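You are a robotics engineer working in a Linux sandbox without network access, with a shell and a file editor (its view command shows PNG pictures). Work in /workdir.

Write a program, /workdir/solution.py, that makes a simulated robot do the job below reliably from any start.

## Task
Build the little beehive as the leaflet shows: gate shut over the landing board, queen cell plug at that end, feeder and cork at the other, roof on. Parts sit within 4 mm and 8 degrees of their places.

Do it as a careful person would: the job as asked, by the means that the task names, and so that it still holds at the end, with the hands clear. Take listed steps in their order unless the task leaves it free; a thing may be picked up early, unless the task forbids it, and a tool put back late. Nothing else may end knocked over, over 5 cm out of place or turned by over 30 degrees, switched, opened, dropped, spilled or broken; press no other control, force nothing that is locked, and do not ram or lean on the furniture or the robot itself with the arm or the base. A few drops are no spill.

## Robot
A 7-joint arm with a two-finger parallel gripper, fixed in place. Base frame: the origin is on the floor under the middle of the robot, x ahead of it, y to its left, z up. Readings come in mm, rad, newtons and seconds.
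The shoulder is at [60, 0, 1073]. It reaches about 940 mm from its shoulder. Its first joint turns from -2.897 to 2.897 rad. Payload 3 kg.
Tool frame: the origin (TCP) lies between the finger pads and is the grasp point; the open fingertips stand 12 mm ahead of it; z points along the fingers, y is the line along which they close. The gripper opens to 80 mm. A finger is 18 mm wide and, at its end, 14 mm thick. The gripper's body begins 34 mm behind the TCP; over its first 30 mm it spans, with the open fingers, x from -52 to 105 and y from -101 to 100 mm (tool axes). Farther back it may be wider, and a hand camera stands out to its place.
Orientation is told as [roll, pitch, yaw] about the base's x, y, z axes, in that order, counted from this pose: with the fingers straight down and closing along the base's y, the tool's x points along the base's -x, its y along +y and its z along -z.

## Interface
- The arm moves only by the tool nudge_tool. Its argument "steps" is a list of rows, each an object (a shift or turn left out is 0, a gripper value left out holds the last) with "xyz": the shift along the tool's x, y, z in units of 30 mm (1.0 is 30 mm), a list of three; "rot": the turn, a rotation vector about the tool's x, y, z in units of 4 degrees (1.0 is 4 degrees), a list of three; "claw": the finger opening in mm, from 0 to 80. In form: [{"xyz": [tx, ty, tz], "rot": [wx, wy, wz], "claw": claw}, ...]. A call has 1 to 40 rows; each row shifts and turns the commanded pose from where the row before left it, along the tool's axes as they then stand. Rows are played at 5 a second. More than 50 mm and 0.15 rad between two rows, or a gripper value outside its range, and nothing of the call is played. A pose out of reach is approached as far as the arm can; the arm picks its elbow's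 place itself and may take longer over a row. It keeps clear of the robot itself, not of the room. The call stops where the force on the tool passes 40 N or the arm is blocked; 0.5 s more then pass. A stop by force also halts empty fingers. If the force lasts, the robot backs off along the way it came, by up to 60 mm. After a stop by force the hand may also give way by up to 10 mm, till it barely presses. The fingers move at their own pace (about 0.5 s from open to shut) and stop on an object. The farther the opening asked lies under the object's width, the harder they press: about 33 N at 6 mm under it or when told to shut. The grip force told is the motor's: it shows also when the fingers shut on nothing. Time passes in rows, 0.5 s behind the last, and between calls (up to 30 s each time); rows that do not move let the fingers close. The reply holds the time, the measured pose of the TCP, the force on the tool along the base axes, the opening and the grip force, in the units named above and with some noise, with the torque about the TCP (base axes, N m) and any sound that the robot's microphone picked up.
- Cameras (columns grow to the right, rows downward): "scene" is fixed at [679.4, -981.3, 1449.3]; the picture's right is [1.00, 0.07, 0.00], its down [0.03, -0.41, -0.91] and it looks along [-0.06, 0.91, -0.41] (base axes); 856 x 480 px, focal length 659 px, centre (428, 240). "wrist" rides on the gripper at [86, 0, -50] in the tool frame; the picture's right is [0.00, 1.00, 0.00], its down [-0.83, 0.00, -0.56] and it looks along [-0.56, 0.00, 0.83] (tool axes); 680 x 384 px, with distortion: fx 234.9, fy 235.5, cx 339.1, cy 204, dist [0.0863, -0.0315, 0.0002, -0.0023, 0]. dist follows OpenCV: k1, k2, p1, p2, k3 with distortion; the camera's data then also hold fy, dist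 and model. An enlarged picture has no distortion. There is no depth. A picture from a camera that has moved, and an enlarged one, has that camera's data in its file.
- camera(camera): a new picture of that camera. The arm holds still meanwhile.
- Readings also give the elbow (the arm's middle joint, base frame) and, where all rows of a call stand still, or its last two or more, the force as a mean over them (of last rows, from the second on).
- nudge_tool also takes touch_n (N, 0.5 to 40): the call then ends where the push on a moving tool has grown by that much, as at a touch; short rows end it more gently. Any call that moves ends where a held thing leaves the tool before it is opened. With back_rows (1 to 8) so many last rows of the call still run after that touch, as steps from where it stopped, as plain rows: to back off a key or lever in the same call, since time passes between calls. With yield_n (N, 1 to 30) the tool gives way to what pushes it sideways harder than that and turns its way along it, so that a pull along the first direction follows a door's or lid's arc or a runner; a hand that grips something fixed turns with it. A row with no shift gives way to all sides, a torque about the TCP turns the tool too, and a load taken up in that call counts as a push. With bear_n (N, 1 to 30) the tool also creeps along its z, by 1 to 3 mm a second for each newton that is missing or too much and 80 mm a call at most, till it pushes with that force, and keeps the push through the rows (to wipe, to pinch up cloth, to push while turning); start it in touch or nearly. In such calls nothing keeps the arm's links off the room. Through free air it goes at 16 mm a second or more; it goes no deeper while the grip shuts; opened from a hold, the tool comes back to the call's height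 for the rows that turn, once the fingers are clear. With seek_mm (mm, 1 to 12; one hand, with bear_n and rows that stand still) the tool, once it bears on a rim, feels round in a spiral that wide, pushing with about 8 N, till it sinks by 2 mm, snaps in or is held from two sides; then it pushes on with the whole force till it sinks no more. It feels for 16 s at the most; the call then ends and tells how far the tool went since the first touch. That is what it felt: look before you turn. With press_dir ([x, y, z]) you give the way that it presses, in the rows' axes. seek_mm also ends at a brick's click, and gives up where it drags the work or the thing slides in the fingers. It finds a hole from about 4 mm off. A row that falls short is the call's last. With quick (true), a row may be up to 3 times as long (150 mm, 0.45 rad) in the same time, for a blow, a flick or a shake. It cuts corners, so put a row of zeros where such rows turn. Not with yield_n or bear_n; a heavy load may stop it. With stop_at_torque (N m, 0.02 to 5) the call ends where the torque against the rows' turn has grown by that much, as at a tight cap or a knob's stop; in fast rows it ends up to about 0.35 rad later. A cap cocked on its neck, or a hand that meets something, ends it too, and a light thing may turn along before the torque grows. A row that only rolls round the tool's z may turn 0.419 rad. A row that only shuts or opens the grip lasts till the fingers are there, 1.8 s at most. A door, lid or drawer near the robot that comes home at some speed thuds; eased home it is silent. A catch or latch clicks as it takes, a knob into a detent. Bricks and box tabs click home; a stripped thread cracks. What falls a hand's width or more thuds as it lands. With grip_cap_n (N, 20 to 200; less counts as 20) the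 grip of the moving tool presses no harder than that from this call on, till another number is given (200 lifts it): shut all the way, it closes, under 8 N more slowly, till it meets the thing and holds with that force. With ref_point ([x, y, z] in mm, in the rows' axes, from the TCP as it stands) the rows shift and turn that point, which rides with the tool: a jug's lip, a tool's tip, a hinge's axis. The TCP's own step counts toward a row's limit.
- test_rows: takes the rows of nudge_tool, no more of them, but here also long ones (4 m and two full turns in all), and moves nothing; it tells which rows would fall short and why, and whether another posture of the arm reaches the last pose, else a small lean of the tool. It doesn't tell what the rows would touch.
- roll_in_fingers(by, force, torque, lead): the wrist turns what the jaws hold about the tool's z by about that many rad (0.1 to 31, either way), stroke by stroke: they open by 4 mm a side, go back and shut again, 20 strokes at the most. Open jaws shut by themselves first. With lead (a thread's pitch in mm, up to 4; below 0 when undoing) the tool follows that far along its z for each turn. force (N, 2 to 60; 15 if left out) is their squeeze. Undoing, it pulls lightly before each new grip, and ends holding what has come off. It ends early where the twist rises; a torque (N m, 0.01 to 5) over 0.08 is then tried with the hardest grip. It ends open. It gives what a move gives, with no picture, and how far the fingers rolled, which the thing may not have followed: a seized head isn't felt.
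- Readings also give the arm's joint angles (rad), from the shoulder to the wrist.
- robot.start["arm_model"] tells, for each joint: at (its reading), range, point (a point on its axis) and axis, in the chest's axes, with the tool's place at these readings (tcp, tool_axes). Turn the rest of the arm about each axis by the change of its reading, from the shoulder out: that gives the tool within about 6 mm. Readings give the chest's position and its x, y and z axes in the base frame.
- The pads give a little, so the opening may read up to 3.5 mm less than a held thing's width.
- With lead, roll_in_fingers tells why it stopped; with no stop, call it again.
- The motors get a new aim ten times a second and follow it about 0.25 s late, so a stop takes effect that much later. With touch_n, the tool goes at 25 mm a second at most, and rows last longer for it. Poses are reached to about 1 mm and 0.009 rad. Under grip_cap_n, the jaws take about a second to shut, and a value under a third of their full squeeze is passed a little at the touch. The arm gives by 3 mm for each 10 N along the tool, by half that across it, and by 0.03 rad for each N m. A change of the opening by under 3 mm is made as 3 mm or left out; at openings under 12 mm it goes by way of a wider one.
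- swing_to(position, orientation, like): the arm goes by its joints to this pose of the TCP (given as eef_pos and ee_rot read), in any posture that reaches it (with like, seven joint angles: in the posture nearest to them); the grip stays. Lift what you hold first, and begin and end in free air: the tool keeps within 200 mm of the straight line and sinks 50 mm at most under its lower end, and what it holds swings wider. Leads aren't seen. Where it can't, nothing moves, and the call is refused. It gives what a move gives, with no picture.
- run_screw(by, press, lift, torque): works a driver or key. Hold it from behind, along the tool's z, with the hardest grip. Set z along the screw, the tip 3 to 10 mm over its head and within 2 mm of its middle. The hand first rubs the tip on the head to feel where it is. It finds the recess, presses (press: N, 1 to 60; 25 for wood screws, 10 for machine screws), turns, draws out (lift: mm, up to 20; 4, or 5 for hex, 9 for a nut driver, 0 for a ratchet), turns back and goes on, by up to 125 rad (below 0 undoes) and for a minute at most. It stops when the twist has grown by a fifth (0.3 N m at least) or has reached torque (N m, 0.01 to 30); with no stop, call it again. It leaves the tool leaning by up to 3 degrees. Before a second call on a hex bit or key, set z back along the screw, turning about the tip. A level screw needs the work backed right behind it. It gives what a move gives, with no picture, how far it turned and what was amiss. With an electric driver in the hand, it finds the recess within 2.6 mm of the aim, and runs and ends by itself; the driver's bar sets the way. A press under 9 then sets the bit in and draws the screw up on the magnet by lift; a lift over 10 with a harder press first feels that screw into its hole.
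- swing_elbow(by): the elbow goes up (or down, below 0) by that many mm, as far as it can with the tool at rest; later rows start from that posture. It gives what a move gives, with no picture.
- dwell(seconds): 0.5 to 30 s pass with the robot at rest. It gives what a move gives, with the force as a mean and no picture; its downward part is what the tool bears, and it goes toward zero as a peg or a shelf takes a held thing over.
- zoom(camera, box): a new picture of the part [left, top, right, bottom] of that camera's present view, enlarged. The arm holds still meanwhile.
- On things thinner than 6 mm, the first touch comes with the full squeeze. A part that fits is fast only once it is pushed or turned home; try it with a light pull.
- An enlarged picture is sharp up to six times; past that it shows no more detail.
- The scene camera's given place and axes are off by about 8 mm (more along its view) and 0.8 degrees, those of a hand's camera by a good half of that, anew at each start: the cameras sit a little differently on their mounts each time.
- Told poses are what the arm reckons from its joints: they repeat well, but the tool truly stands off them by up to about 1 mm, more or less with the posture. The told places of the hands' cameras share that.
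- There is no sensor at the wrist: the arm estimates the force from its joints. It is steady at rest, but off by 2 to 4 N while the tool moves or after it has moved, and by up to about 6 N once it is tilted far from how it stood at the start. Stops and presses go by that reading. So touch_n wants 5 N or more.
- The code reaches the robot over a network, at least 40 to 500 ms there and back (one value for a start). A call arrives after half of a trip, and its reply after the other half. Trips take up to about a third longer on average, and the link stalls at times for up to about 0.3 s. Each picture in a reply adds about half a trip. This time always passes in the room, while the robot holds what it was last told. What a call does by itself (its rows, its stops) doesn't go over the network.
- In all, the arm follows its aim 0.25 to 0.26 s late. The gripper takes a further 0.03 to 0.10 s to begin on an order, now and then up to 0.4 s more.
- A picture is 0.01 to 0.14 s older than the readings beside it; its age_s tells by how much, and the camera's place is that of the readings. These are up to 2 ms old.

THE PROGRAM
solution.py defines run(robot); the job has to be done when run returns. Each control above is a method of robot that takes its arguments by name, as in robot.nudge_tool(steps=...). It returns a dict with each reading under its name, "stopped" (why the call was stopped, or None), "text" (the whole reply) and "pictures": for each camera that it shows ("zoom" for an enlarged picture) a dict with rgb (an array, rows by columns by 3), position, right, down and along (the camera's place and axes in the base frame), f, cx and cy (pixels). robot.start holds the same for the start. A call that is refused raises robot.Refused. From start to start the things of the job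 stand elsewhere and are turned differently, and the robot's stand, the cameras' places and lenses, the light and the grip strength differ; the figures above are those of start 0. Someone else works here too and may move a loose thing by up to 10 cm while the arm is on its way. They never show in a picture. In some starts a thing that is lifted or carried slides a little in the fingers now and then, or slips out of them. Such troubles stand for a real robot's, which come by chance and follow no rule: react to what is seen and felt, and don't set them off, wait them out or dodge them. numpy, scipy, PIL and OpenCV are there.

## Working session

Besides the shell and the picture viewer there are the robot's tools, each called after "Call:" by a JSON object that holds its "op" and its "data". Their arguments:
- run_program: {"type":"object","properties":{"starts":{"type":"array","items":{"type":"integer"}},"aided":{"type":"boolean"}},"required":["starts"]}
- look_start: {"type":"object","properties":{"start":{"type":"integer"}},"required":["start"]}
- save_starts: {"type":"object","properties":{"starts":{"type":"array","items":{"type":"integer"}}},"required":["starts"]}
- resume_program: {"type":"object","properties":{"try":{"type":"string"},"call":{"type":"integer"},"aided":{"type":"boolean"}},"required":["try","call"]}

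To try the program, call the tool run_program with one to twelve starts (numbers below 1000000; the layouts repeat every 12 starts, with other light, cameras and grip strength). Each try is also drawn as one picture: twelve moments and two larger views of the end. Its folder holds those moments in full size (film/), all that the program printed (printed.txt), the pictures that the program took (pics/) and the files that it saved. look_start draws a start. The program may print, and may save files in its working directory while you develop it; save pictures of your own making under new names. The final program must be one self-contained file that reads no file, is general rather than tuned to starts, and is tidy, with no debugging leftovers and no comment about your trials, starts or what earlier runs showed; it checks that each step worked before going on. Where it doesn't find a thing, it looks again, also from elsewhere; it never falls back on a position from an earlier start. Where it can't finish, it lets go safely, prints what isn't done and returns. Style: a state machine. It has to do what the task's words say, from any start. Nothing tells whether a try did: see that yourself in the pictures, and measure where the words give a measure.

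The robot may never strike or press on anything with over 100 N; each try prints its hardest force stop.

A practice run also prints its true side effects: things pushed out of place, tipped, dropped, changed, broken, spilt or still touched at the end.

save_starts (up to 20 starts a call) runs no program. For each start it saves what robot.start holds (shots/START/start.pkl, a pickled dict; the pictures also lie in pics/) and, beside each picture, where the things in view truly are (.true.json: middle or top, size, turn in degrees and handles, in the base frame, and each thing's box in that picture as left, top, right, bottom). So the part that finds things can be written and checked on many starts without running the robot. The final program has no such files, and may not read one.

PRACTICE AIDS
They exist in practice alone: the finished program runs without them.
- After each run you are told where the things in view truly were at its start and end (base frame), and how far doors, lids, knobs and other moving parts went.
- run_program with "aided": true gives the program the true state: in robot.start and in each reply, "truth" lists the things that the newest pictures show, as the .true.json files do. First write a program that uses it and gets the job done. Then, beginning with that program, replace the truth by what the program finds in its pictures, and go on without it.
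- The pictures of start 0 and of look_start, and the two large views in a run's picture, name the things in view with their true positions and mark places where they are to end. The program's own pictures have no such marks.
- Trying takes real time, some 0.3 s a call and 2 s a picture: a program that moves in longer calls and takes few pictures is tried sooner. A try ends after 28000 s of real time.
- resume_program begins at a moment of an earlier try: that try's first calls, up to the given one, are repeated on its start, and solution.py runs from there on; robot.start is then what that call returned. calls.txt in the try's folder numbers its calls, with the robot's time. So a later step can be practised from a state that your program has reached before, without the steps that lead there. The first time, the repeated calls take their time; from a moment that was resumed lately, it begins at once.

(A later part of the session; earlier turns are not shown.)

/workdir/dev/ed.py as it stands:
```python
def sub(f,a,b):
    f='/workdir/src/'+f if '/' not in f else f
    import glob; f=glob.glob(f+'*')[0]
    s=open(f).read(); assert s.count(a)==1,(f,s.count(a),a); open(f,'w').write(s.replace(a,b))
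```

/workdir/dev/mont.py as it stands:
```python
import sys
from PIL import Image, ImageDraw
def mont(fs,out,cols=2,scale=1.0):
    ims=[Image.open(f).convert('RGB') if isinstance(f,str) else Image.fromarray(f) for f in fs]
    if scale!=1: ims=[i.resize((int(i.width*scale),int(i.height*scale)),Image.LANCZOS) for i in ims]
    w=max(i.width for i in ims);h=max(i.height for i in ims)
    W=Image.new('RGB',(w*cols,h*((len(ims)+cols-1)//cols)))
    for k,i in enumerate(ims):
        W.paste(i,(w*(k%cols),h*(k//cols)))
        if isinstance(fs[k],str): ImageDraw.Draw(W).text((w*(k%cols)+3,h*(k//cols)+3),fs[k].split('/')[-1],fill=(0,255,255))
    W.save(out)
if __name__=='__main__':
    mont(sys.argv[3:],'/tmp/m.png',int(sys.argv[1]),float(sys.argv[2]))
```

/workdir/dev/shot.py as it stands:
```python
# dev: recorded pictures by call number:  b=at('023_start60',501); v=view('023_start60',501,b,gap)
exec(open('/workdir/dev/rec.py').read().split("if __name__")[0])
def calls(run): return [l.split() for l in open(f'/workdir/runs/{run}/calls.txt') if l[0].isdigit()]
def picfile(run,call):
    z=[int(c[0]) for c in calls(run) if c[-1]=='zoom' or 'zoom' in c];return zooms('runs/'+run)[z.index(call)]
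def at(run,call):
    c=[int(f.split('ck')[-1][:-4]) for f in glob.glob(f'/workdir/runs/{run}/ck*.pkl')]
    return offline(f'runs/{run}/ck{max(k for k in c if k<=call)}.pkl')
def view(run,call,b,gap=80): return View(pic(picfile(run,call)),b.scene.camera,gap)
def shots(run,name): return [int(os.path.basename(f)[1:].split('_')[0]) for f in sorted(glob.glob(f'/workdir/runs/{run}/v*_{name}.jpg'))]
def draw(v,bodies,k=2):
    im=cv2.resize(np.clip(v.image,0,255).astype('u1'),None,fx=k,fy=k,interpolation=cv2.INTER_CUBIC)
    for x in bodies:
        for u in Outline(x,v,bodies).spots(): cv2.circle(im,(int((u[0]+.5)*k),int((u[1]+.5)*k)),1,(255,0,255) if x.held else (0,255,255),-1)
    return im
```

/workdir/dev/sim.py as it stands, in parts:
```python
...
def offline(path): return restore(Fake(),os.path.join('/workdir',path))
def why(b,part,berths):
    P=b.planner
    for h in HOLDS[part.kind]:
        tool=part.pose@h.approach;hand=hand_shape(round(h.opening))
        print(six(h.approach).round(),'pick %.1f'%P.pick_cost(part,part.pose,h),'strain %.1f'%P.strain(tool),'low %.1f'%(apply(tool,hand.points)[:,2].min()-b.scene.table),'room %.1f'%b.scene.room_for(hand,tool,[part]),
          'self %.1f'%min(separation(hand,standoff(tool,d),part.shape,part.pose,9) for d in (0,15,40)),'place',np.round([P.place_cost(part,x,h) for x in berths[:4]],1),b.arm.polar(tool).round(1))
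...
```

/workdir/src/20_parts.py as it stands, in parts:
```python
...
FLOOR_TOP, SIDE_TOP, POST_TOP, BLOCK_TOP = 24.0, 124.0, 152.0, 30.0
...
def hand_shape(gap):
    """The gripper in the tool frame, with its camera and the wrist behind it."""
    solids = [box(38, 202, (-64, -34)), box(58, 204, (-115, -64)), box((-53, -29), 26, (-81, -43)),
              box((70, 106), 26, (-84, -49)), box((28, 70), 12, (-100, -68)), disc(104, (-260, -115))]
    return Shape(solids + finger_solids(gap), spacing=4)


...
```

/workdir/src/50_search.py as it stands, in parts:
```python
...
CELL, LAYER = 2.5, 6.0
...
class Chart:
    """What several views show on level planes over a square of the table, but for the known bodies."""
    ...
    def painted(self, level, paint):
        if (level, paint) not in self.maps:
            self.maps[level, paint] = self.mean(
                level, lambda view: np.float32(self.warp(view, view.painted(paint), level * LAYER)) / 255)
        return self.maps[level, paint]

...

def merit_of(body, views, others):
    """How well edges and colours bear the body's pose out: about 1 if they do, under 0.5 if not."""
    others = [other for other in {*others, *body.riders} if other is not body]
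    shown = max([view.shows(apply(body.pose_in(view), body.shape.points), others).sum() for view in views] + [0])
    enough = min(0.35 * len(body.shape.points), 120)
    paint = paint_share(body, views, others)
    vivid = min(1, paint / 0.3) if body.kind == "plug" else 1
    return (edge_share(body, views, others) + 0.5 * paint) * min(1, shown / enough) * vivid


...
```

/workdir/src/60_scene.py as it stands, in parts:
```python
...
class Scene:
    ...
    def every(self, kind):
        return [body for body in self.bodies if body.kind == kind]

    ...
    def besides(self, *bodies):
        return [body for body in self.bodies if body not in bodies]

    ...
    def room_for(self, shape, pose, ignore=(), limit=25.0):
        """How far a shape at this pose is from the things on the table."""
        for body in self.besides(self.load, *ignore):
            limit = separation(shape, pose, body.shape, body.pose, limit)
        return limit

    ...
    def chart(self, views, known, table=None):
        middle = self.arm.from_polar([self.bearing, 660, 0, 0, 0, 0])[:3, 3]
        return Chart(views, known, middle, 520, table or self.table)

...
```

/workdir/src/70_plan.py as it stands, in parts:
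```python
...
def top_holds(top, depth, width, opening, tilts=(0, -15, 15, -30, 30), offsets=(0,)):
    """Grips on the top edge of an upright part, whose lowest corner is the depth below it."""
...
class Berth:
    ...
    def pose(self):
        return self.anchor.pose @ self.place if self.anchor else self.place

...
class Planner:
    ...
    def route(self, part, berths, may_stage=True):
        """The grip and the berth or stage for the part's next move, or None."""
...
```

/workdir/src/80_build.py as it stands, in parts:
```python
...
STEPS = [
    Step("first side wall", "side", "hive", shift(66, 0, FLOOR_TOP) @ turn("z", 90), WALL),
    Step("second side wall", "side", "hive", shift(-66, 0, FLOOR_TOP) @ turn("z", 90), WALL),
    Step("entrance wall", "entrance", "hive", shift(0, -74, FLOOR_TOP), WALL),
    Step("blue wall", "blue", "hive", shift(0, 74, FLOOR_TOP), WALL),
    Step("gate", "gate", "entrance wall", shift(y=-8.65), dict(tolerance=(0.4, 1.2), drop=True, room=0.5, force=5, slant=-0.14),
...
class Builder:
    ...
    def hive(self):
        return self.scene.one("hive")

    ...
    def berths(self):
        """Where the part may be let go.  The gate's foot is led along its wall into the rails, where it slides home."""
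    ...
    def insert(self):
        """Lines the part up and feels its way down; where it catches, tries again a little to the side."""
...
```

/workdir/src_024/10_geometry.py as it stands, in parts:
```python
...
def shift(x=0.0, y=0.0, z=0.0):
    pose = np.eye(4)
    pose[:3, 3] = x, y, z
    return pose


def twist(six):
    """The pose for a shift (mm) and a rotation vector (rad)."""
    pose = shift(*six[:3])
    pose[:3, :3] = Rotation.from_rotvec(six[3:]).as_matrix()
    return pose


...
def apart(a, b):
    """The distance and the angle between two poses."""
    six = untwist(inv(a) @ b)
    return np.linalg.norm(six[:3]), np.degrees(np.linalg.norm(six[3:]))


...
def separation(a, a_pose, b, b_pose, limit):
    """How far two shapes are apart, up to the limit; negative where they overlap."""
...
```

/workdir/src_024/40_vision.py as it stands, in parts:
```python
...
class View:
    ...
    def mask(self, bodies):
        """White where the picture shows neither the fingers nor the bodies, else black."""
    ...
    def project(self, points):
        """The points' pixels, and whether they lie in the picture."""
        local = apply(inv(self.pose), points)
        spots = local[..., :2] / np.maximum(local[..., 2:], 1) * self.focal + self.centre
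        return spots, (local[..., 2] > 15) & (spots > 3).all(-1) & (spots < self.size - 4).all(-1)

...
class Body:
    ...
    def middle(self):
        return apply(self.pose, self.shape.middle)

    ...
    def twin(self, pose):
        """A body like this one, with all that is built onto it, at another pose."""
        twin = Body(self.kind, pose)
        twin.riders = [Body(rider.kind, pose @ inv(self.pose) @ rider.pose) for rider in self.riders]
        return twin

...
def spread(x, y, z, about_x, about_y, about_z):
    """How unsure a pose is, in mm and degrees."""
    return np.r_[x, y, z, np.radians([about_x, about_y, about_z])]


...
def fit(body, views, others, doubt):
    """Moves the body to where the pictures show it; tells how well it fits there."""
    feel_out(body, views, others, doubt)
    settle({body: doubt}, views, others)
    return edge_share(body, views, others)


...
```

Call:
{"op": "run_program", "data": {"starts": [84,85,86,87,88,89,90,91,92,93,94,95]}}

```text
start 84: the program ran to its end; ended at 231 s after 113 calls; force stops 0; side effects: none; picture: runs/025_start84/film.png
truly, at the start (base frame, mm): hive floor middle [561.0, 330.0, 816.0], turned 138.0 degrees; notched side wall middle [385.0, 442.0, 790.0], turned -45.0 degrees; notched side wall middle [435.0, 491.0, 790.0], turned -45.0 degrees; blue end wall middle [484.0, 541.0, 804.0], turned -45.0 degrees; entrance wall middle [322.0, 378.0, 804.0], turned -45.0 degrees; wax frame middle [212.0, 516.0, 782.0], turned -45.0 degrees; wax frame middle [258.0, 562.0, 782.0], turned -45.0 degrees; wax frame middle [304.0, 608.0, 782.0], turned -45.0 degrees; red feeder middle [578.0, 576.0, 782.0], turned 152.0 degrees; entrance gate middle [546.0, 170.0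, 758.0], turned 125.0 degrees; cover board middle [752.0, 325.0, 748.0], turned 49.0 degrees; cover board middle [733.0, 103.0, 748.0], turned -43.0 degrees; queen cell plug middle [624.0, 75.0, 750.0], turned 152.0 degrees; cork stopper middle [697.0, 4.0, 773.0], turned -45.0 degrees; hive roof middle [891.0, 187.0, 766.0], turned -114.0 degrees
truly, at the end (base frame, mm): hive floor middle [561.0, 330.0, 816.0], turned 138.0 degrees; notched side wall middle [385.0, 442.0, 790.0], turned -45.0 degrees; notched side wall middle [435.0, 491.0, 790.0], turned -45.0 degrees; blue end wall middle [484.0, 541.0, 804.0], turned -45.0 degrees; entrance wall middle [322.0, 378.0, 804.0], turned -45.0 degrees; wax frame middle [212.0, 516.0, 782.0], turned -45.0 degrees; wax frame middle [258.0, 562.0, 782.0], turned -45.0 degrees; wax frame middle [304.0, 608.0, 782.0], turned -45.0 degrees; red feeder middle [578.0, 576.0, 782.0], turned 152.0 degrees; entrance gate middle [546.0, 170.0, 758.0], turned 125.0 degrees; cover board middle [752.0, 325.0, 748.0], turned 49.0 degrees; cover board middle [733.0, 103.0, 748.0], turned -43.0 degrees; queen cell plug middle [624.0, 75.0, 750.0], turned 152.0 degrees; cork stopper middle [697.0, 4.0, 773.0], turned -45.0 degrees; hive roof middle [891.0, 187.0, 766.0], turned -114.0 degrees
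Not done: first side wall, second side wall, entrance wall, blue wall, gate, first frame, second frame, third frame, feeder, first cover, second cover, queen cell plug, cork, roof - there is no grip on the first side wall

start 85: the program ran to its end; ended at 151 s after 89 calls; force stops 0; side effects: none; picture: runs/025_start85/film.png
truly, at the start (base frame, mm): hive floor middle [546.0, 502.0, 816.0], turned 133.0 degrees; notched side wall middle [315.0, 513.0, 790.0], turned -45.0 degrees; notched side wall middle [364.0, 562.0, 790.0], turned -45.0 degrees; blue end wall middle [414.0, 612.0, 804.0], turned -45.0 degrees; entrance wall middle [251.0, 449.0, 804.0], turned -45.0 degrees; wax frame middle [141.0, 587.0, 782.0], turned -45.0 degrees; wax frame middle [187.0, 633.0, 782.0], turned -45.0 degrees; wax frame middle [233.0, 679.0, 782.0], turned -45.0 degrees; red feeder middle [361.0, 796.0, 782.0], turned 46.0 degrees; entrance gate middle [422.0, 303.0, 745.0], turned 102.0 degrees; cover board middle [604.0, 321.0, 748.0], turned 12.0 degrees; cover board middle [713.0, 121.0, 748.0], turned -25.0 degrees; queen cell plug middle [504.0, 255.0, 750.0], turned -117.0 degrees; cork stopper middle [626.0, 74.0, 773.0], turned -45.0 degrees; hive roof middle [890.0, 319.0, 766.0], turned -120.0 degrees
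truly, at the end (base frame, mm): hive floor middle [546.0, 502.0, 816.0], turned 133.0 degrees; notched side wall middle [315.0, 513.0, 790.0], turned -45.0 degrees; notched side wall middle [364.0, 562.0, 790.0], turned -45.0 degrees; blue end wall middle [414.0, 612.0, 804.0], turned -45.0 degrees; entrance wall middle [251.0, 449.0, 804.0], turned -45.0 degrees; wax frame middle [141.0, 587.0, 782.0], turned -45.0 degrees; wax frame middle [187.0, 633.0, 782.0], turned -45.0 degrees; wax frame middle [233.0, 679.0, 782.0], turned -45.0 degrees; red feeder middle [361.0, 796.0, 782.0], turned 46.0 degrees; entrance gate middle [422.0, 303.0, 745.0], turned 102.0 degrees; cover board middle [604.0, 321.0, 748.0], turned 12.0 degrees; cover board middle [713.0, 121.0, 748.0], turned -25.0 degrees; queen cell plug middle [504.0, 255.0, 750.0], turned -117.0 degrees; cork stopper middle [626.0, 74.0, 773.0], turned -45.0 degrees; hive roof middle [890.0, 319.0, 766.0], turned -120.0 degrees
Not done: first side wall, second side wall, entrance wall, blue wall, gate, first frame, second frame, third frame, feeder, first cover, second cover, queen cell plug, cork, roof - there is no grip on the first side wall

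start 86: the program ran to its end; ended at 159 s after 89 calls; force stops 0; side effects: none; picture: runs/025_start86/film.png
truly, at the start (base frame, mm): hive floor middle [491.0, 392.0, 816.0], turned 125.0 degrees; notched side wall middle [315.0, 513.0, 790.0], turned -45.0 degrees; notched side wall middle [364.0, 562.0, 790.0], turned -45.0 degrees; blue end wall middle [414.0, 612.0, 804.0], turned -45.0 degrees; entrance wall middle [251.0, 449.0, 804.0], turned -45.0 degrees; wax frame middle [141.0, 587.0, 782.0], turned -45.0 degrees; wax frame middle [187.0, 633.0, 782.0], turned -45.0 degrees; wax frame middle [233.0, 679.0, 782.0], turned -45.0 degrees; red feeder middle [367.0, 839.0, 782.0], turned 175.0 degrees; entrance gate middle [410.0, 208.0, 745.0], turned -123.0 degrees; cover board middle [629.0, 274.0, 748.0], turned -144.0 degrees; cover board middle [680.0, 106.0, 748.0], turned 138.0 degrees; queen cell plug middle [497.0, 175.0, 750.0], turned 105.0 degrees; cork stopper middle [626.0, 74.0, 773.0], turned -45.0 degrees; hive roof middle [836.0, 241.0, 766.0], turned 42.0 degrees
truly, at the end (base frame, mm): hive floor middle [491.0, 392.0, 816.0], turned 125.0 degrees; notched side wall middle [315.0, 513.0, 790.0], turned -45.0 degrees; notched side wall middle [364.0, 562.0, 790.0], turned -45.0 degrees; blue end wall middle [414.0, 612.0, 804.0], turned -45.0 degrees; entrance wall middle [251.0, 449.0, 804.0], turned -45.0 degrees; wax frame middle [141.0, 587.0, 782.0], turned -45.0 degrees; wax frame middle [187.0, 633.0, 782.0], turned -45.0 degrees; wax frame middle [233.0, 679.0, 782.0], turned -45.0 degrees; red feeder middle [367.0, 839.0, 782.0], turned 175.0 degrees; entrance gate middle [410.0, 208.0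, 745.0], turned -123.0 degrees; cover board middle [629.0, 274.0, 748.0], turned -144.0 degrees; cover board middle [680.0, 106.0, 748.0], turned 138.0 degrees; queen cell plug middle [497.0, 175.0, 750.0], turned 105.0 degrees; cork stopper middle [626.0, 74.0, 773.0], turned -45.0 degrees; hive roof middle [836.0, 241.0, 766.0], turned 42.0 degrees; leaflet middle [631.0, 637.0, 873.0], turned -55.0 degrees
Not done: first side wall, second side wall, entrance wall, blue wall, gate, first frame, second frame, third frame, feeder, first cover, second cover, queen cell plug, cork, roof - there is no grip on the first side wall

start 87: the program ran to its end; ended at 174 s after 105 calls; force stops 0; side effects: none; picture: runs/025_start87/film.png
truly, at the start (base frame, mm): hive floor middle [593.0, 309.0, 816.0], turned -43.0 degrees; notched side wall middle [421.0, 407.0, 790.0], turned -45.0 degrees; notched side wall middle [470.0, 456.0, 790.0], turned -45.0 degrees; blue end wall middle [520.0, 506.0, 804.0], turned -45.0 degrees; entrance wall middle [357.0, 343.0, 804.0], turned -45.0 degrees; wax frame middle [247.0, 481.0, 782.0], turned -45.0 degrees; wax frame middle [293.0, 527.0, 782.0], turned -45.0 degrees; wax frame middle [339.0, 573.0, 782.0], turned -45.0 degrees; red feeder middle [521.0, 683.0, 782.0], turned -63.0 degrees; entrance gate middle [676.0, 123.0, 745.0], turned 54.0 degrees; cover board middle [780.0, 259.0, 748.0], turned 47.0 degrees; cover board middle [817.0, 43.0, 748.0], turned -52.0 degrees; queen cell plug middle [534.0, 156.0, 750.0], turned 77.0 degrees; cork stopper middle [732.0, -32.0, 773.0], turned -45.0 degrees; hive roof middle [917.0, 177.0, 766.0], turned -54.0 degrees
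truly, at the end (base frame, mm): hive floor middle [593.0, 309.0, 816.0], turned -43.0 degrees; notched side wall middle [421.0, 407.0, 790.0], turned -45.0 degrees; notched side wall middle [470.0, 456.0, 790.0], turned -45.0 degrees; blue end wall middle [520.0, 506.0, 804.0], turned -45.0 degrees; entrance wall middle [357.0, 343.0, 804.0], turned -45.0 degrees; wax frame middle [247.0, 481.0, 782.0], turned -45.0 degrees; wax frame middle [293.0, 527.0, 782.0], turned -45.0 degrees; wax frame middle [339.0, 573.0, 782.0], turned -45.0 degrees; red feeder middle [521.0, 683.0, 782.0], turned -63.0 degrees; entrance gate middle [676.0, 123.0, 745.0], turned 54.0 degrees; cover board middle [780.0, 259.0, 748.0], turned 47.0 degrees; cover board middle [817.0, 43.0, 748.0], turned -52.0 degrees; queen cell plug middle [534.0, 156.0, 750.0], turned 77.0 degrees; cork stopper middle [732.0, -32.0, 773.0], turned -45.0 degrees; hive roof middle [917.0, 177.0, 766.0], turned -54.0 degrees
Not done: first side wall, second side wall, entrance wall, blue wall, gate, first frame, second frame, third frame, feeder, first cover, second cover, queen cell plug, cork, roof - there is no grip on the first side wall

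start 88: the program ran to its end; ended at 185 s after 108 calls; force stops 0; side effects: none; picture: runs/025_start88/film.png
truly, at the start (base frame, mm): hive floor middle [522.0, 311.0, 816.0], turned -43.0 degrees; notched side wall middle [385.0, 442.0, 790.0], turned -45.0 degrees; notched side wall middle [435.0, 491.0, 790.0], turned -45.0 degrees; blue end wall middle [484.0, 541.0, 804.0], turned -45.0 degrees; entrance wall middle [322.0, 378.0, 804.0], turned -45.0 degrees; wax frame middle [212.0, 516.0, 782.0], turned -45.0 degrees; wax frame middle [258.0, 562.0, 782.0], turned -45.0 degrees; wax frame middle [304.0, 608.0, 782.0], turned -45.0 degrees; red feeder middle [389.0, 726.0, 782.0], turned 120.0 degrees; entrance gate middle [552.0, 142.0, 785.0], turned -45.0 degrees; cover board middle [693.0, 244.0, 748.0], turned 40.0 degrees; cover board middle [758.0, 42.0, 748.0], turned -37.0 degrees; queen cell plug middle [578.0, 189.0, 750.0], turned -175.0 degrees; cork stopper middle [697.0, 4.0, 773.0], turned -45.0 degrees; hive roof middle [924.0, 161.0, 766.0], turned -60.0 degrees
truly, at the end (base frame, mm): hive floor middle [522.0, 311.0, 816.0], turned -43.0 degrees; notched side wall middle [385.0, 442.0, 790.0], turned -45.0 degrees; notched side wall middle [435.0, 491.0, 790.0], turned -45.0 degrees; blue end wall middle [484.0, 541.0, 804.0], turned -45.0 degrees; entrance wall middle [322.0, 378.0, 804.0], turned -45.0 degrees; wax frame middle [212.0, 516.0, 782.0], turned -45.0 degrees; wax frame middle [258.0, 562.0, 782.0], turned -45.0 degrees; wax frame middle [304.0, 608.0, 782.0], turned -45.0 degrees; red feeder middle [389.0, 726.0, 782.0], turned 120.0 degrees; entrance gate middle [552.0, 142.0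, 785.0], turned -45.0 degrees; cover board middle [693.0, 244.0, 748.0], turned 40.0 degrees; cover board middle [758.0, 42.0, 748.0], turned -37.0 degrees; queen cell plug middle [578.0, 189.0, 750.0], turned -175.0 degrees; cork stopper middle [697.0, 4.0, 773.0], turned -45.0 degrees; hive roof middle [924.0, 161.0, 766.0], turned -60.0 degrees
Not done: first side wall, second side wall, entrance wall, blue wall, gate, first frame, second frame, third frame, feeder, first cover, second cover, queen cell plug, cork, roof - there is no grip on the first side wall

start 89: the program ran to its end; ended at 151 s after 86 calls; force stops 0; side effects: none; picture: runs/025_start89/film.png
truly, at the start (base frame, mm): hive floor middle [471.0, 363.0, 816.0], turned -46.0 degrees; notched side wall middle [350.0, 477.0, 790.0], turned -45.0 degrees; notched side wall middle [400.0, 527.0, 790.0], turned -45.0 degrees; blue end wall middle [449.0, 576.0, 804.0], turned -45.0 degrees; entrance wall middle [286.0, 414.0, 804.0], turned -45.0 degrees; wax frame middle [177.0, 552.0, 782.0], turned -45.0 degrees; wax frame middle [223.0, 598.0, 782.0], turned -45.0 degrees; wax frame middle [269.0, 643.0, 782.0], turned -45.0 degrees; red feeder middle [381.0, 735.0, 782.0], turned -171.0 degrees; entrance gate middle [589.0, 206.0, 745.0], turned 115.0 degrees; cover board middle [630.0, 315.0, 748.0], turned 58.0 degrees; cover board middle [688.0, 156.0, 748.0], turned -45.0 degrees; queen cell plug middle [575.0, 85.0, 750.0], turned -136.0 degrees; cork stopper middle [661.0, 39.0, 773.0], turned -45.0 degrees; hive roof middle [905.0, 221.0, 766.0], turned 21.0 degrees
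truly, at the end (base frame, mm): hive floor middle [471.0, 363.0, 816.0], turned -46.0 degrees; notched side wall middle [350.0, 477.0, 790.0], turned -45.0 degrees; notched side wall middle [400.0, 527.0, 790.0], turned -45.0 degrees; blue end wall middle [449.0, 576.0, 804.0], turned -45.0 degrees; entrance wall middle [286.0, 414.0, 804.0], turned -45.0 degrees; wax frame middle [177.0, 552.0, 782.0], turned -45.0 degrees; wax frame middle [223.0, 598.0, 782.0], turned -45.0 degrees; wax frame middle [269.0, 643.0, 782.0], turned -45.0 degrees; red feeder middle [381.0, 735.0, 782.0], turned -171.0 degrees; entrance gate middle [589.0, 206.0, 745.0], turned 115.0 degrees; cover board middle [630.0, 315.0, 748.0], turned 58.0 degrees; cover board middle [688.0, 156.0, 748.0], turned -45.0 degrees; queen cell plug middle [575.0, 85.0, 750.0], turned -136.0 degrees; cork stopper middle [661.0, 39.0, 773.0], turned -45.0 degrees; hive roof middle [905.0, 221.0, 766.0], turned 21.0 degrees; leaflet middle [678.0, 597.0, 873.0], turned -43.0 degrees
Not done: first side wall, second side wall, entrance wall, blue wall, gate, first frame, second frame, third frame, feeder, first cover, second cover, queen cell plug, cork, roof - there is no grip on the first side wall

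start 90: the program ran to its end; ended at 153 s after 94 calls; force stops 0; side effects: none; picture: runs/025_start90/film.png
truly, at the start (base frame, mm): hive floor middle [538.0, 376.0, 816.0], turned -39.0 degrees; notched side wall middle [385.0, 513.0, 790.0], turned -45.0 degrees; notched side wall middle [435.0, 562.0, 790.0], turned -45.0 degrees; blue end wall middle [484.0, 612.0, 804.0], turned -45.0 degrees; entrance wall middle [322.0, 449.0, 804.0], turned -45.0 degrees; wax frame middle [212.0, 587.0, 782.0], turned -45.0 degrees; wax frame middle [258.0, 633.0, 782.0], turned -45.0 degrees; wax frame middle [304.0, 679.0, 782.0], turned -45.0 degrees; red feeder middle [400.0, 771.0, 782.0], turned -179.0 degrees; entrance gate middle [449.0, 237.0, 745.0], turned 88.0 degrees; cover board middle [674.0, 297.0, 748.0], turned 48.0 degrees; cover board middle [762.0, 104.0, 748.0], turned -45.0 degrees; queen cell plug middle [609.0, 148.0, 750.0], turned -95.0 degrees; cork stopper middle [697.0, 74.0, 773.0], turned -45.0 degrees; hive roof middle [851.0, 246.0, 766.0], turned 45.0 degrees
truly, at the end (base frame, mm): hive floor middle [538.0, 376.0, 816.0], turned -39.0 degrees; notched side wall middle [385.0, 513.0, 790.0], turned -45.0 degrees; notched side wall middle [435.0, 562.0, 790.0], turned -45.0 degrees; blue end wall middle [484.0, 612.0, 804.0], turned -45.0 degrees; entrance wall middle [322.0, 449.0, 804.0], turned -45.0 degrees; wax frame middle [212.0, 587.0, 782.0], turned -45.0 degrees; wax frame middle [258.0, 633.0, 782.0], turned -45.0 degrees; wax frame middle [304.0, 679.0, 782.0], turned -45.0 degrees; red feeder middle [400.0, 771.0, 782.0], turned -179.0 degrees; entrance gate middle [449.0, 237.0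, 745.0], turned 88.0 degrees; cover board middle [674.0, 297.0, 748.0], turned 48.0 degrees; cover board middle [762.0, 104.0, 748.0], turned -45.0 degrees; queen cell plug middle [609.0, 148.0, 750.0], turned -95.0 degrees; cork stopper middle [697.0, 74.0, 773.0], turned -45.0 degrees; hive roof middle [851.0, 246.0, 766.0], turned 45.0 degrees
Not done: first side wall, second side wall, entrance wall, blue wall, gate, first frame, second frame, third frame, feeder, first cover, second cover, queen cell plug, cork, roof - there is no grip on the first side wall

start 91: the program ran to its end; ended at 150 s after 85 calls; force stops 0; side effects: none; picture: runs/025_start91/film.png
truly, at the start (base frame, mm): hive floor middle [576.0, 298.0, 816.0], turned -61.0 degrees; notched side wall middle [421.0, 407.0, 790.0], turned -45.0 degrees; notched side wall middle [470.0, 456.0, 790.0], turned -45.0 degrees; blue end wall middle [520.0, 506.0, 804.0], turned -45.0 degrees; entrance wall middle [357.0, 343.0, 804.0], turned -45.0 degrees; wax frame middle [247.0, 481.0, 782.0], turned -45.0 degrees; wax frame middle [293.0, 527.0, 782.0], turned -45.0 degrees; wax frame middle [339.0, 573.0, 782.0], turned -45.0 degrees; red feeder middle [420.0, 707.0, 782.0], turned -109.0 degrees; entrance gate middle [433.0, 188.0, 745.0], turned -115.0 degrees; cover board middle [708.0, 199.0, 748.0], turned 47.0 degrees; cover board middle [754.0, 49.0, 748.0], turned -58.0 degrees; queen cell plug middle [560.0, 97.0, 750.0], turned -119.0 degrees; cork stopper middle [732.0, -32.0, 773.0], turned -45.0 degrees; hive roof middle [907.0, 164.0, 766.0], turned 156.0 degrees
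truly, at the end (base frame, mm): hive floor middle [576.0, 298.0, 816.0], turned -61.0 degrees; notched side wall middle [421.0, 407.0, 790.0], turned -45.0 degrees; notched side wall middle [470.0, 456.0, 790.0], turned -45.0 degrees; blue end wall middle [520.0, 506.0, 804.0], turned -45.0 degrees; entrance wall middle [357.0, 343.0, 804.0], turned -45.0 degrees; wax frame middle [247.0, 481.0, 782.0], turned -45.0 degrees; wax frame middle [293.0, 527.0, 782.0], turned -45.0 degrees; wax frame middle [339.0, 573.0, 782.0], turned -45.0 degrees; red feeder middle [420.0, 707.0, 782.0], turned -109.0 degrees; entrance gate middle [433.0, 188.0, 745.0], turned -115.0 degrees; cover board middle [708.0, 199.0, 748.0], turned 47.0 degrees; cover board middle [754.0, 49.0, 748.0], turned -58.0 degrees; queen cell plug middle [560.0, 97.0, 750.0], turned -119.0 degrees; cork stopper middle [732.0, -32.0, 773.0], turned -45.0 degrees; hive roof middle [907.0, 164.0, 766.0], turned 156.0 degrees
Not done: first side wall, second side wall, entrance wall, blue wall, gate, first frame, second frame, third frame, feeder, first cover, second cover, queen cell plug, cork, roof - there is no grip on the first side wall

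start 92: the program ran to its end; ended at 149 s after 87 calls; force stops 0; side effects: none; picture: runs/025_start92/film.png
truly, at the start (base frame, mm): hive floor middle [663.0, 384.0, 816.0], turned -134.0 degrees; notched side wall middle [421.0, 407.0, 790.0], turned -45.0 degrees; notched side wall middle [470.0, 456.0, 790.0], turned -45.0 degrees; blue end wall middle [520.0, 506.0, 804.0], turned -45.0 degrees; entrance wall middle [357.0, 343.0, 804.0], turned -45.0 degrees; wax frame middle [247.0, 481.0, 782.0], turned -45.0 degrees; wax frame middle [293.0, 527.0, 782.0], turned -45.0 degrees; wax frame middle [339.0, 573.0, 782.0], turned -45.0 degrees; red feeder middle [419.0, 663.0, 782.0], turned 125.0 degrees; entrance gate middle [513.0, 227.0, 745.0], turned -40.0 degrees; cover board middle [706.0, 157.0, 748.0], turned 47.0 degrees; cover board middle [774.0, 11.0, 748.0], turned -49.0 degrees; queen cell plug middle [591.0, 157.0, 750.0], turned -166.0 degrees; cork stopper middle [732.0, -32.0, 773.0], turned -45.0 degrees; hive roof middle [928.0, 114.0, 766.0], turned -55.0 degrees
truly, at the end (base frame, mm): hive floor middle [663.0, 384.0, 816.0], turned -134.0 degrees; notched side wall middle [421.0, 407.0, 790.0], turned -45.0 degrees; notched side wall middle [470.0, 456.0, 790.0], turned -45.0 degrees; blue end wall middle [520.0, 506.0, 804.0], turned -45.0 degrees; entrance wall middle [357.0, 343.0, 804.0], turned -45.0 degrees; wax frame middle [247.0, 481.0, 782.0], turned -45.0 degrees; wax frame middle [293.0, 527.0, 782.0], turned -45.0 degrees; wax frame middle [339.0, 573.0, 782.0], turned -45.0 degrees; red feeder middle [419.0, 663.0, 782.0], turned 125.0 degrees; entrance gate middle [513.0, 227.0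, 745.0], turned -40.0 degrees; cover board middle [706.0, 157.0, 748.0], turned 47.0 degrees; cover board middle [774.0, 11.0, 748.0], turned -49.0 degrees; queen cell plug middle [591.0, 157.0, 750.0], turned -166.0 degrees; cork stopper middle [732.0, -32.0, 773.0], turned -45.0 degrees; hive roof middle [928.0, 114.0, 766.0], turned -55.0 degrees
Not done: first side wall, second side wall, entrance wall, blue wall, gate, first frame, second frame, third frame, feeder, first cover, second cover, queen cell plug, cork, roof - there is no grip on the first side wall

start 93: the program ran to its end; ended at 160 s after 87 calls; force stops 0; side effects: none; picture: runs/025_start93/film.png
truly, at the start (base frame, mm): hive floor middle [586.0, -35.0, 816.0], turned -89.0 degrees; notched side wall middle [585.0, 140.0, 790.0], turned -90.0 degrees; notched side wall middle [655.0, 140.0, 790.0], turned -90.0 degrees; blue end wall middle [725.0, 140.0, 804.0], turned -90.0 degrees; entrance wall middle [495.0, 140.0, 804.0], turned -90.0 degrees; wax frame middle [515.0, 315.0, 782.0], turned -90.0 degrees; wax frame middle [580.0, 315.0, 782.0], turned -90.0 degrees; wax frame middle [645.0, 315.0, 782.0], turned -90.0 degrees; red feeder middle [878.0, 372.0, 782.0], turned -34.0 degrees; entrance gate middle [561.0, -196.0, 745.0], turned 130.0 degrees; cover board middle [665.0, -212.0, 748.0], turned 24.0 degrees; cover board middle [575.0, -397.0, 748.0], turned -95.0 degrees; queen cell plug middle [523.0, -280.0, 750.0], turned 121.0 degrees; cork stopper middle [495.0, -390.0, 773.0], turned -90.0 degrees; hive roof middle [758.0, -495.0, 766.0], turned 45.0 degrees
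truly, at the end (base frame, mm): hive floor middle [586.0, -35.0, 816.0], turned -89.0 degrees; notched side wall middle [585.0, 140.0, 790.0], turned -90.0 degrees; notched side wall middle [655.0, 140.0, 790.0], turned -90.0 degrees; blue end wall middle [725.0, 140.0, 804.0], turned -90.0 degrees; entrance wall middle [495.0, 140.0, 804.0], turned -90.0 degrees; wax frame middle [515.0, 315.0, 782.0], turned -90.0 degrees; wax frame middle [580.0, 315.0, 782.0], turned -90.0 degrees; wax frame middle [645.0, 315.0, 782.0], turned -90.0 degrees; red feeder middle [878.0, 372.0, 782.0], turned -34.0 degrees; entrance gate middle [561.0, -196.0, 745.0], turned 130.0 degrees; cover board middle [665.0, -212.0, 748.0], turned 24.0 degrees; cover board middle [575.0, -397.0, 748.0], turned -95.0 degrees; queen cell plug middle [523.0, -280.0, 750.0], turned 121.0 degrees; cork stopper middle [495.0, -390.0, 773.0], turned -90.0 degrees; hive roof middle [758.0, -495.0, 766.0], turned 45.0 degrees
Not done: first side wall, second side wall, entrance wall, blue wall, gate, first frame, second frame, third frame, feeder, first cover, second cover, queen cell plug, cork, roof - there is no grip on the first side wall

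start 94: the program ran to its end; ended at 177 s after 86 calls; force stops 0; side effects: none; picture: runs/025_start94/film.png
truly, at the start (base frame, mm): hive floor middle [618.0, 310.0, 816.0], turned -44.0 degrees; notched side wall middle [456.0, 442.0, 790.0], turned -45.0 degrees; notched side wall middle [506.0, 491.0, 790.0], turned -45.0 degrees; blue end wall middle [555.0, 541.0, 804.0], turned -45.0 degrees; entrance wall middle [392.0, 378.0, 804.0], turned -45.0 degrees; wax frame middle [283.0, 516.0, 782.0], turned -45.0 degrees; wax frame middle [329.0, 562.0, 782.0], turned -45.0 degrees; wax frame middle [375.0, 608.0, 782.0], turned -45.0 degrees; red feeder middle [543.0, 712.0, 782.0], turned -143.0 degrees; entrance gate middle [511.0, 184.0, 745.0], turned -64.0 degrees; cover board middle [765.0, 247.0, 748.0], turned 48.0 degrees; cover board middle [799.0, 79.0, 748.0], turned -45.0 degrees; queen cell plug middle [645.0, 98.0, 750.0], turned 123.0 degrees; cork stopper middle [767.0, 4.0, 773.0], turned -45.0 degrees; hive roof middle [922.0, 180.0, 766.0], turned 47.0 degrees
truly, at the end (base frame, mm): hive floor middle [618.0, 310.0, 816.0], turned -44.0 degrees; notched side wall middle [456.0, 442.0, 790.0], turned -45.0 degrees; notched side wall middle [506.0, 491.0, 790.0], turned -45.0 degrees; blue end wall middle [555.0, 541.0, 804.0], turned -45.0 degrees; entrance wall middle [392.0, 378.0, 804.0], turned -45.0 degrees; wax frame middle [283.0, 516.0, 782.0], turned -45.0 degrees; wax frame middle [329.0, 562.0, 782.0], turned -45.0 degrees; wax frame middle [375.0, 608.0, 782.0], turned -45.0 degrees; red feeder middle [543.0, 712.0, 782.0], turned -143.0 degrees; entrance gate middle [511.0, 184.0,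 745.0], turned -64.0 degrees; cover board middle [765.0, 247.0, 748.0], turned 48.0 degrees; cover board middle [799.0, 79.0, 748.0], turned -45.0 degrees; queen cell plug middle [645.0, 98.0, 750.0], turned 123.0 degrees; cork stopper middle [767.0, 4.0, 773.0], turned -45.0 degrees; hive roof middle [922.0, 180.0, 766.0], turned 47.0 degrees
Not done: first side wall, second side wall, entrance wall, blue wall, gate, first frame, second frame, third frame, feeder, first cover, second cover, queen cell plug, cork, roof - there is no grip on the first side wall

start 95: the program ran to its end; ended at 162 s after 95 calls; force stops 0; side effects: none; picture: runs/025_start95/film.png
truly, at the start (base frame, mm): hive floor middle [491.0, 423.0, 816.0], turned 128.0 degrees; notched side wall middle [350.0, 548.0, 790.0], turned -45.0 degrees; notched side wall middle [400.0, 598.0, 790.0], turned -45.0 degrees; blue end wall middle [449.0, 647.0, 804.0], turned -45.0 degrees; entrance wall middle [286.0, 484.0, 804.0], turned -45.0 degrees; wax frame middle [177.0, 622.0, 782.0], turned -45.0 degrees; wax frame middle [223.0, 668.0, 782.0], turned -45.0 degrees; wax frame middle [269.0, 714.0, 782.0], turned -45.0 degrees; red feeder middle [398.0, 769.0, 782.0], turned 137.0 degrees; entrance gate middle [576.0, 292.0, 745.0], turned 117.0 degrees; cover board middle [696.0, 382.0, 748.0], turned 48.0 degrees; cover board middle [723.0, 175.0, 748.0], turned -45.0 degrees; queen cell plug middle [578.0, 191.0, 750.0], turned -31.0 degrees; cork stopper middle [661.0, 110.0, 773.0], turned -45.0 degrees; hive roof middle [913.0, 274.0, 766.0], turned 87.0 degrees
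truly, at the end (base frame, mm): hive floor middle [491.0, 423.0, 816.0], turned 128.0 degrees; notched side wall middle [350.0, 548.0, 790.0], turned -45.0 degrees; notched side wall middle [400.0, 598.0, 790.0], turned -45.0 degrees; blue end wall middle [449.0, 647.0, 804.0], turned -45.0 degrees; entrance wall middle [286.0, 484.0, 804.0], turned -45.0 degrees; wax frame middle [177.0, 622.0, 782.0], turned -45.0 degrees; wax frame middle [223.0, 668.0, 782.0], turned -45.0 degrees; wax frame middle [269.0, 714.0, 782.0], turned -45.0 degrees; red feeder middle [398.0, 769.0, 782.0], turned 137.0 degrees; entrance gate middle [576.0, 292.0, 745.0], turned 117.0 degrees; cover board middle [696.0, 382.0, 748.0], turned 48.0 degrees; cover board middle [723.0, 175.0, 748.0], turned -45.0 degrees; queen cell plug middle [578.0, 191.0, 750.0], turned -31.0 degrees; cork stopper middle [661.0, 110.0, 773.0], turned -45.0 degrees; hive roof middle [913.0, 274.0, 766.0], turned 87.0 degrees
Not done: first side wall, second side wall, entrance wall, blue wall, gate, first frame, second frame, third frame, feeder, first cover, second cover, queen cell plug, cork, roof - there is no grip on the first side wall
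```

```bash
cd /workdir; diff <(cat src_024/70_plan.py) src/70_plan.py | head -30; cat > /tmp/t2.py <<'E'
exec(open('/workdir/dev/sim.py').read())
f=glob.glob('/workdir/runs/025_start85/ck*.pkl')[0]
b=offline(f);sc=b.scene;b.step=STEPS[0];b.part=sc.every('side')[0]
for d in (12,14,16,17,18,20):
    h=top_holds(99.8,d,11,30)[0];B=b.berths()[0]
    print(d,sc.room_for(hand_shape(21),B.pose@h.pose,[b.part]))
E
python3 /tmp/t2.py; grep -c . runs/025_start*/log.txt | head -3; grep -h "found\b.*\(leaflet\|easel\)" runs/025_start8*/log.txt | head; for d in runs/025_start*; do echo $d $(grep -c "easel" $d/log.txt) $(grep "  table" $d/log.txt | grep -o "('" | wc -l) $(grep -o "table [0-9.]* [0-9.]*" $d/log.txt | head -1 | cut -c1-50) $(grep -c SETBACK $d/log.txt); done; cat dev/dry.py
```

```text
71c71
<     holds = pinches((0, 0, 14.5), width, width + 14, ALL_ROUND)
---
>     holds = pinches((0, 0, 15), width, width + 14, ALL_ROUND)
84c84
<     "side": top_holds(99.8, 14, 11, 30),
---
>     "side": top_holds(99.8, 20, 11, 30),
293c293,294
<         leans = [(lean, 0) for lean in range(0, 50, 5)] + list(itertools.product((15, 28), range(45, 360, 45)))
---
>         leans = [(lean, 0) for lean in range(0, 50, 5)] + list(itertools.product((8, 15, 28), range(30, 360, 30)))
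>         corners = np.array([(9 * a, 14.4 * b, FINGERTIP) for a in SIGNS for b in SIGNS])
300,301c301,305
<                 tool = shift(*point - (FINGERTIP * tool[:3, 2] * (1, 1, 0))) @ tool
<                 tool = raised(tool, point[2] - apply(tool, hand_shape(0).points)[:, 2].min())
---
>                 tips = apply(tool, corners)
>                 edge = tips[tips[:, 2] < np.sort(tips[:, 2])[1] + 0.1]
>                 if part.kind in PEGS and np.ptp(edge @ unit(stroke)) < 20:
>                     continue
>                 tool = shift(*point - (*edge.mean(0)[:2], edge[:, 2].min())) @ tool
12 13.454214906245056
14 12.209381268164023
16 10.799999999999955
17 9.799999999999955
18 8.799999999999955
20 6.7999999999999545
runs/025_start84/log.txt:63
runs/025_start85/log.txt:67
runs/025_start86/log.txt:67
runs/025_start84 1 20 table 738.9519108457912 740.2000734854377 5
runs/025_start85 1 20 table 738.7085895642749 740.1658218777427 5
runs/025_start86 1 20 table 739.0605078284599 740.6218639002818 5
runs/025_start87 1 20 table 738.4260048933983 739.9452201790806 5
runs/025_start88 1 20 table 738.5014182271508 739.9471276255896 5
runs/025_start89 1 20 table 738.650841995303 740.2242253466552 5
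runs/025_start90 1 20 table 739.8184624364125 740.794984250134 5
runs/025_start91 1 20 table 738.7884661470006 741.2877132558435 5
runs/025_start92 1 20 table 738.1924423980828 740.5539532733857 5
runs/025_start93 1 20 table 738.2164550447527 740.219703168856 5
runs/025_start94 1 20 table 738.4670322002962 740.3940322429368 5
runs/025_start95 1 20 table 739.1955731871901 740.7144469454629 5
exec(open('/workdir/dev/sim.py').read())
b=offline(sys.argv[1])
for st in STEPS:
    if st.name in b.built: continue
    loose=[x for x in b.scene.every(st.kind) if x not in b.built.values()]
    if not loose: print(st.name,'MISSING');break
    b.step=st;b.part=min(loose,key=b.effort)
    for it in range(8):
        B=b.berths();t0=time.time();r=b.planner.route(b.part,B,st.kind!='roof')
        if not r:
            d=next(filter(None,itertools.starmap(b.planner.dragging,b.planner.pulls(b.part,B))),None)
            if not d: print(st.name,'NO DRAG',b.part.middle);break
            print(st.name,'%.1fs drag'%(time.time()-t0),d[0].kind,d[2].round(),b.arm.polar(d[1]).round(1));d[0].pose=shift(*d[2]*.8)@d[0].pose;continue
        h,be=r;t=be.pose@h.pose
        if st.kind not in('side','blue','entrance','frame') or h.cost: print(st.name,'%.1fs'%(time.time()-t0),be.anchor and be.anchor.kind,'hold',HOLDS[st.kind].index(h),'cost %.1f %.1f'%(b.planner.pick_cost(b.part,b.part.pose,h),b.planner.place_cost(b.part,be,h)),b.arm.polar(b.part.pose@h.approach).round(1)[[1,3,4,5]],b.arm.polar(t).round(1)[[1,3,4,5]])
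        b.part.pose=be.pose
        if be.anchor and be.anchor.kind!='stand': break
    a,p=b.seat(st);b.part.pose=a.pose@p;b.built[st.name]=b.part;b.hive.riders.append(b.part)
```

```bash
cd /workdir; W=200 ./lgs 025_start85 "CHECKPOINT" 8; cat > /tmp/t2.py <<'E'
exec(open('/workdir/dev/sim.py').read())
f=glob.glob('/workdir/runs/025_start85/ck*.pkl')[0]
b=offline(f);sc=b.scene;b.step=STEPS[0];b.part=sc.every('side')[0]
why(b,b.part,b.berths())
print(b.planner.route(b.part,b.berths()))
E
python3 /tmp/t2.py | cut -c1-200 | tail -6; diff src_024/30_arm.py src/30_arm.py; diff src_024/20_parts.py src/20_parts.py
```

```text
[43 345s] CHECKPOINT 43 0 table 740.2
[43 345s] STATE drag first side wall
[43 345s] SETBACK there is no grip on the first side wall
[43 345s] STATE recover first side wall
[54 358s] refind side 1.05 [315. 512. 789.] [0. 0. 1.]
[54 358s] refound [315.45 511.98 789.41] [0. -0. 1.]
[54 358s] STATE drag first side wall
[54 358s] SETBACK there is no grip on the first side wall
[  0.   0.  94. 178.  -0. -23.] pick inf strain inf low 80.5 room -5.0 self 9.0 place [inf inf] [  61.4  638.6  834.7   -0.3    0.1 -106.5]
[  0.   0.  95.   0. 150.   0.] pick inf strain 1.1 low 80.5 room -9.5 self 9.0 place [inf inf] [ 61.4 638.6 835.6   0.5  -0.2  73.6]
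[   0.    0.   95. -174.    0.  -47.] pick inf strain 1.3 low 80.5 room -8.5 self 5.6 place [inf inf] [  61.4  638.6  835.6    0.5   -0.2 -106.4]
[   0.    0.   95.   -0. -150.   -0.] pick inf strain 0.8 low 80.5 room -8.6 self 5.6 place [inf inf] [ 61.4 638.6 835.6  -0.5   0.1  73.5]
[  0.   0.  95. 174.  -0. -47.] pick inf strain inf low 80.5 room -8.6 self 9.0 place [inf inf] [  61.4  638.6  835.6   -0.5    0.1 -106.5]
None
55c55
<     solids = [box(181, 197, (24, 27.8), "metal"), box(69.6, 15.6, (27.8, 52), "teak")]
---
>     solids = [box(181, 197, (24, 27.8), "metal"), box(167, 183, (21, 24)), box(69.6, 15.6, (27.8, 52), "teak")]
```

```bash
cd /workdir; sed -i 's/"side": top_holds(99.8, 20, 11, 30)/"side": top_holds(99.8, 14, 11, 30)/' src/70_plan.py; mkdir -p dev/L2; for s in $(seq 84 95); do cp runs/025_start$s/ck*.pkl dev/L2/ck$((1000+s-84)).pkl; done; nproc; (for k in $(seq 1000 1011); do echo $k; done) | xargs -P 4 -I{} sh -c 'OMP_NUM_THREADS=1 python3 dev/dry.py dev/L2/ck{}.pkl > /tmp/dry{}.txt 2>&1'; grep -H "NO DRAG\|MISSING\|Error" /tmp/dry10*.txt; for k in $(seq 1000 1011); do echo $k $(wc -l < /tmp/dry$k.txt) $(grep -c drag /tmp/dry$k.txt) $(tail -1 /tmp/dry$k.txt | cut -c1-40); done
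```

```text
2
1000 11 1 roof 0.1s hive hold 0 cost 1.4 1.3 [788.
1001 11 2 roof 0.0s hive hold 0 cost 1.3 1.3 [785.
1002 12 2 roof 0.1s hive hold 2 cost 2.7 1.5 [813.
1003 11 3 roof 0.2s hive hold 0 cost 1.6 1.3 [790.
1004 12 3 roof 0.1s hive hold 3 cost 3.7 1.5 [807.
1005 12 3 roof 0.1s hive hold 2 cost 2.9 1.5 [822.
1006 10 1 roof 0.1s hive hold 2 cost 4.1 1.5 [830.
1007 12 3 roof 0.1s hive hold 3 cost 3.4 1.4 [823.
1008 12 3 roof 0.2s hive hold 1 cost 1.5 1.4 [788.
1009 14 4 roof 0.2s hive hold 1 cost 1.4 1.3 [786.
1010 14 4 roof 0.0s hive hold 0 cost 1.5 1.3 [789.
1011 14 4 roof 0.0s hive hold 2 cost 3.2 1.5 [804.
```

```bash
cd /workdir; cat > /tmp/e.py <<'E'
import sys; sys.path.insert(0,'/workdir/dev')
from ed import sub
sub('50_', '''def merit_of(body, views, others):''', '''def evidence(view, paint, others):
    """A map that is positive where the paint shows on nothing known, and negative where the bare room has another."""
    alike = view.mask([body for body in others if paint in body.shape.paints])
    return (np.float32(view.painted(paint)) * (cv2.erode(alike, np.ones((5, 5))) > 0) - 0.3 * view.mask(others)) / 255


def tumbles(shape, chart, others, count=12):
    """Poses, tilted in any way, in which the shape covers most of what the chart's views show of its paints."""
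    random = np.random.default_rng(0)
    picks = random.permutation(len(shape.skin))[:110]
    points, normals = shape.skin[picks] - shape.middle, shape.normals[picks]
    paints, layers = np.unique(shape.paints[picks], return_inverse=True)
    maps = [np.array([cv2.GaussianBlur(evidence(view, paint, others), (0, 0), 2) for paint in paints]) for view in chart.views]

    def worth(tries):
        turns = Rotation.from_rotvec(tries[:, 3:]).as_matrix().transpose(0, 2, 1)
        spots, total = tries[:, None, :3] + points @ turns, 0
        for view, stack in zip(chart.views, maps):
            pixels, inside = view.project(spots)
            x, y = np.moveaxis(pixels * inside[..., None], -1, 0).astype(int)
            rays = view.pose[:3, 3] - tries[:, :3]
            facing = np.maximum((turns @ rays[..., None])[..., 0] @ normals.T, 0)
            total += (stack[layers, y, x] * inside * facing).sum(1) / np.linalg.norm(rays, axis=1) ** 3
        return total * np.exp(np.minimum(spots[..., 2].min(1) - chart.table, 0) / 15)

    tries = np.c_[(*chart.corner, chart.table) + random.random((30000, 3)) * (chart.count * CELL, chart.count * CELL, POST_TOP),
                  Rotation.random(30000, random).as_rotvec()]
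    tries = tries[np.argsort(-worth(tries))[:100]]
    for width in np.geomspace(1, 0.1, 20):
        steps = random.normal(size=(len(tries) * 30, 6)) * width * spread(12, 12, 12, 16, 16, 16)
        steps[::30] = 0
        tries = np.repeat(tries, 30, 0)
        tries = np.c_[tries[:, :3] + steps[:, :3], (Rotation.from_rotvec(steps[:, 3:]) * Rotation.from_rotvec(tries[:, 3:])).as_rotvec()]
        tries = tries[worth(tries).reshape(-1, 30).argmax(1) + np.arange(0, len(tries), 30)]
    poses = []
    for best in tries[np.argsort(-worth(tries))]:
        if all(max(apart(twist(best), pose)) > 15 for pose in poses):
            poses.append(twist(best))
    return [pose @ shift(*-shape.middle) for pose in poses[:count]]


def merit_of(body, views, others):''')
E
python3 /tmp/e.py; cat > /tmp/t3.py <<'E'
exec(open('/workdir/dev/shot.py').read())
def case(run,call,kind,n=3):
    b=at(run,call);sc=b.scene
    z=[int(c[0]) for c in calls(run) if 'zoom' in c and int(c[0])>call]
    return b,z
for run,call,kind,near in (('024_start80',213,'frame',None),('024_start72',222,'gate',None)):
    b,z=case(run,call,kind);sc=b.scene
    part=min([x for x in sc.every(kind) if x not in b.built.values()],key=b.effort)
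    vs=[view(run,c,b) for c in z[1:4]];print(z[:5])
    others=sc.besides(part);mid=part.middle if kind=='frame' else b.hive.middle
    ch=Chart(vs,others,mid,200,sc.table);t0=time.time()
    ps=tumbles(part.shape,ch,others);print('%.1fs'%(time.time()-t0));res=[]
    for p in ps:
        x=part.twin(p);fit(x,vs,others,spread(4,4,4,5,5,5));m=merit_of(x,vs,others);res.append((m,x))
        print('%.2f'%m,x.middle.round(),x.pose[2,:3],np.round(apart(p,x.pose)),min(round(separation(x.shape,x.pose,o.shape,o.pose,12),1) for o in others))
    print('%.1fs'%(time.time()-t0));x=max(res,key=lambda r:r[0])[1];x.held=False
    for k,v in enumerate(vs): cv2.imwrite('/tmp/f_%s%d.png'%(kind,k),draw(v,[x]+others,1)[...,::-1])
E
python3 /tmp/t3.py; python3 dev/mont.py 3 0.6 /tmp/f_frame?.png /tmp/f_gate?.png
```

```text
[217, 220, 222, 224, 227]
3.6s
0.42 [257. 491. 785.] [-0.03  0.98 -0.2 ] [11.  8.] -3.0
0.55 [269. 505. 833.] [ 0.58  0.81 -0.08] [2. 4.] 3.9
0.56 [268. 516. 818.] [0.38 0.93 0.04] [3. 4.] -4.4
0.35 [259. 484. 808.] [-0.05  0.99 -0.1 ] [4. 2.] -3.9
0.50 [261. 514. 793.] [0.29 0.93 0.22] [6. 7.] -3.2
0.40 [266. 517. 803.] [0.33 0.93 0.15] [5. 3.] -4.3
0.59 [274. 503. 847.] [ 0.47  0.86 -0.18] [3. 7.] 12
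0.37 [268. 516. 813.] [0.53 0.82 0.21] [7. 4.] -4.1
0.36 [256. 482. 824.] [-0.06  1.   -0.07] [7. 7.] -3.6
0.43 [242. 472. 800.] [-0.11  0.99  0.03] [6. 2.] 5.6
0.66 [260. 500. 861.] [-0.01  0.9   0.43] [8. 7.] 12
0.38 [248. 468. 840.] [-0.02  1.   -0.09] [8. 5.] 10.6
5.5s
[226, 229, 231, 233, 236]
3.4s
0.23 [556. 327. 934.] [ 0.12  0.98 -0.14] [15.  9.] 12
0.23 [547. 315. 937.] [0.05 1.   0.05] [10.  4.] 12
0.28 [545. 322. 920.] [-0.2   0.96  0.2 ] [9. 5.] 12
0.34 [547. 293. 886.] [-0.04  1.    0.04] [12.  9.] 12
0.26 [529. 301. 896.] [-0.02 -0.98 -0.19] [12. 10.] 5.5
0.29 [537. 299. 911.] [-0.18  0.98  0.  ] [11.  6.] 12
0.37 [532. 304. 930.] [-0.18  0.96  0.23] [13. 15.] 12
0.28 [529. 308. 938.] [-0.17 -0.99 -0.  ] [4. 2.] 12
0.30 [522. 308. 899.] [-0.4  -0.92  0.03] [6. 5.] 4.1
0.23 [532. 311. 909.] [0.07 0.96 0.26] [7. 8.] 12
0.23 [544. 335. 903.] [-0.33 -0.94  0.04] [ 8. 11.] 12
0.24 [562. 346. 907.] [-0.3   0.95  0.13] [8. 7.] 7.3
5.1s
```

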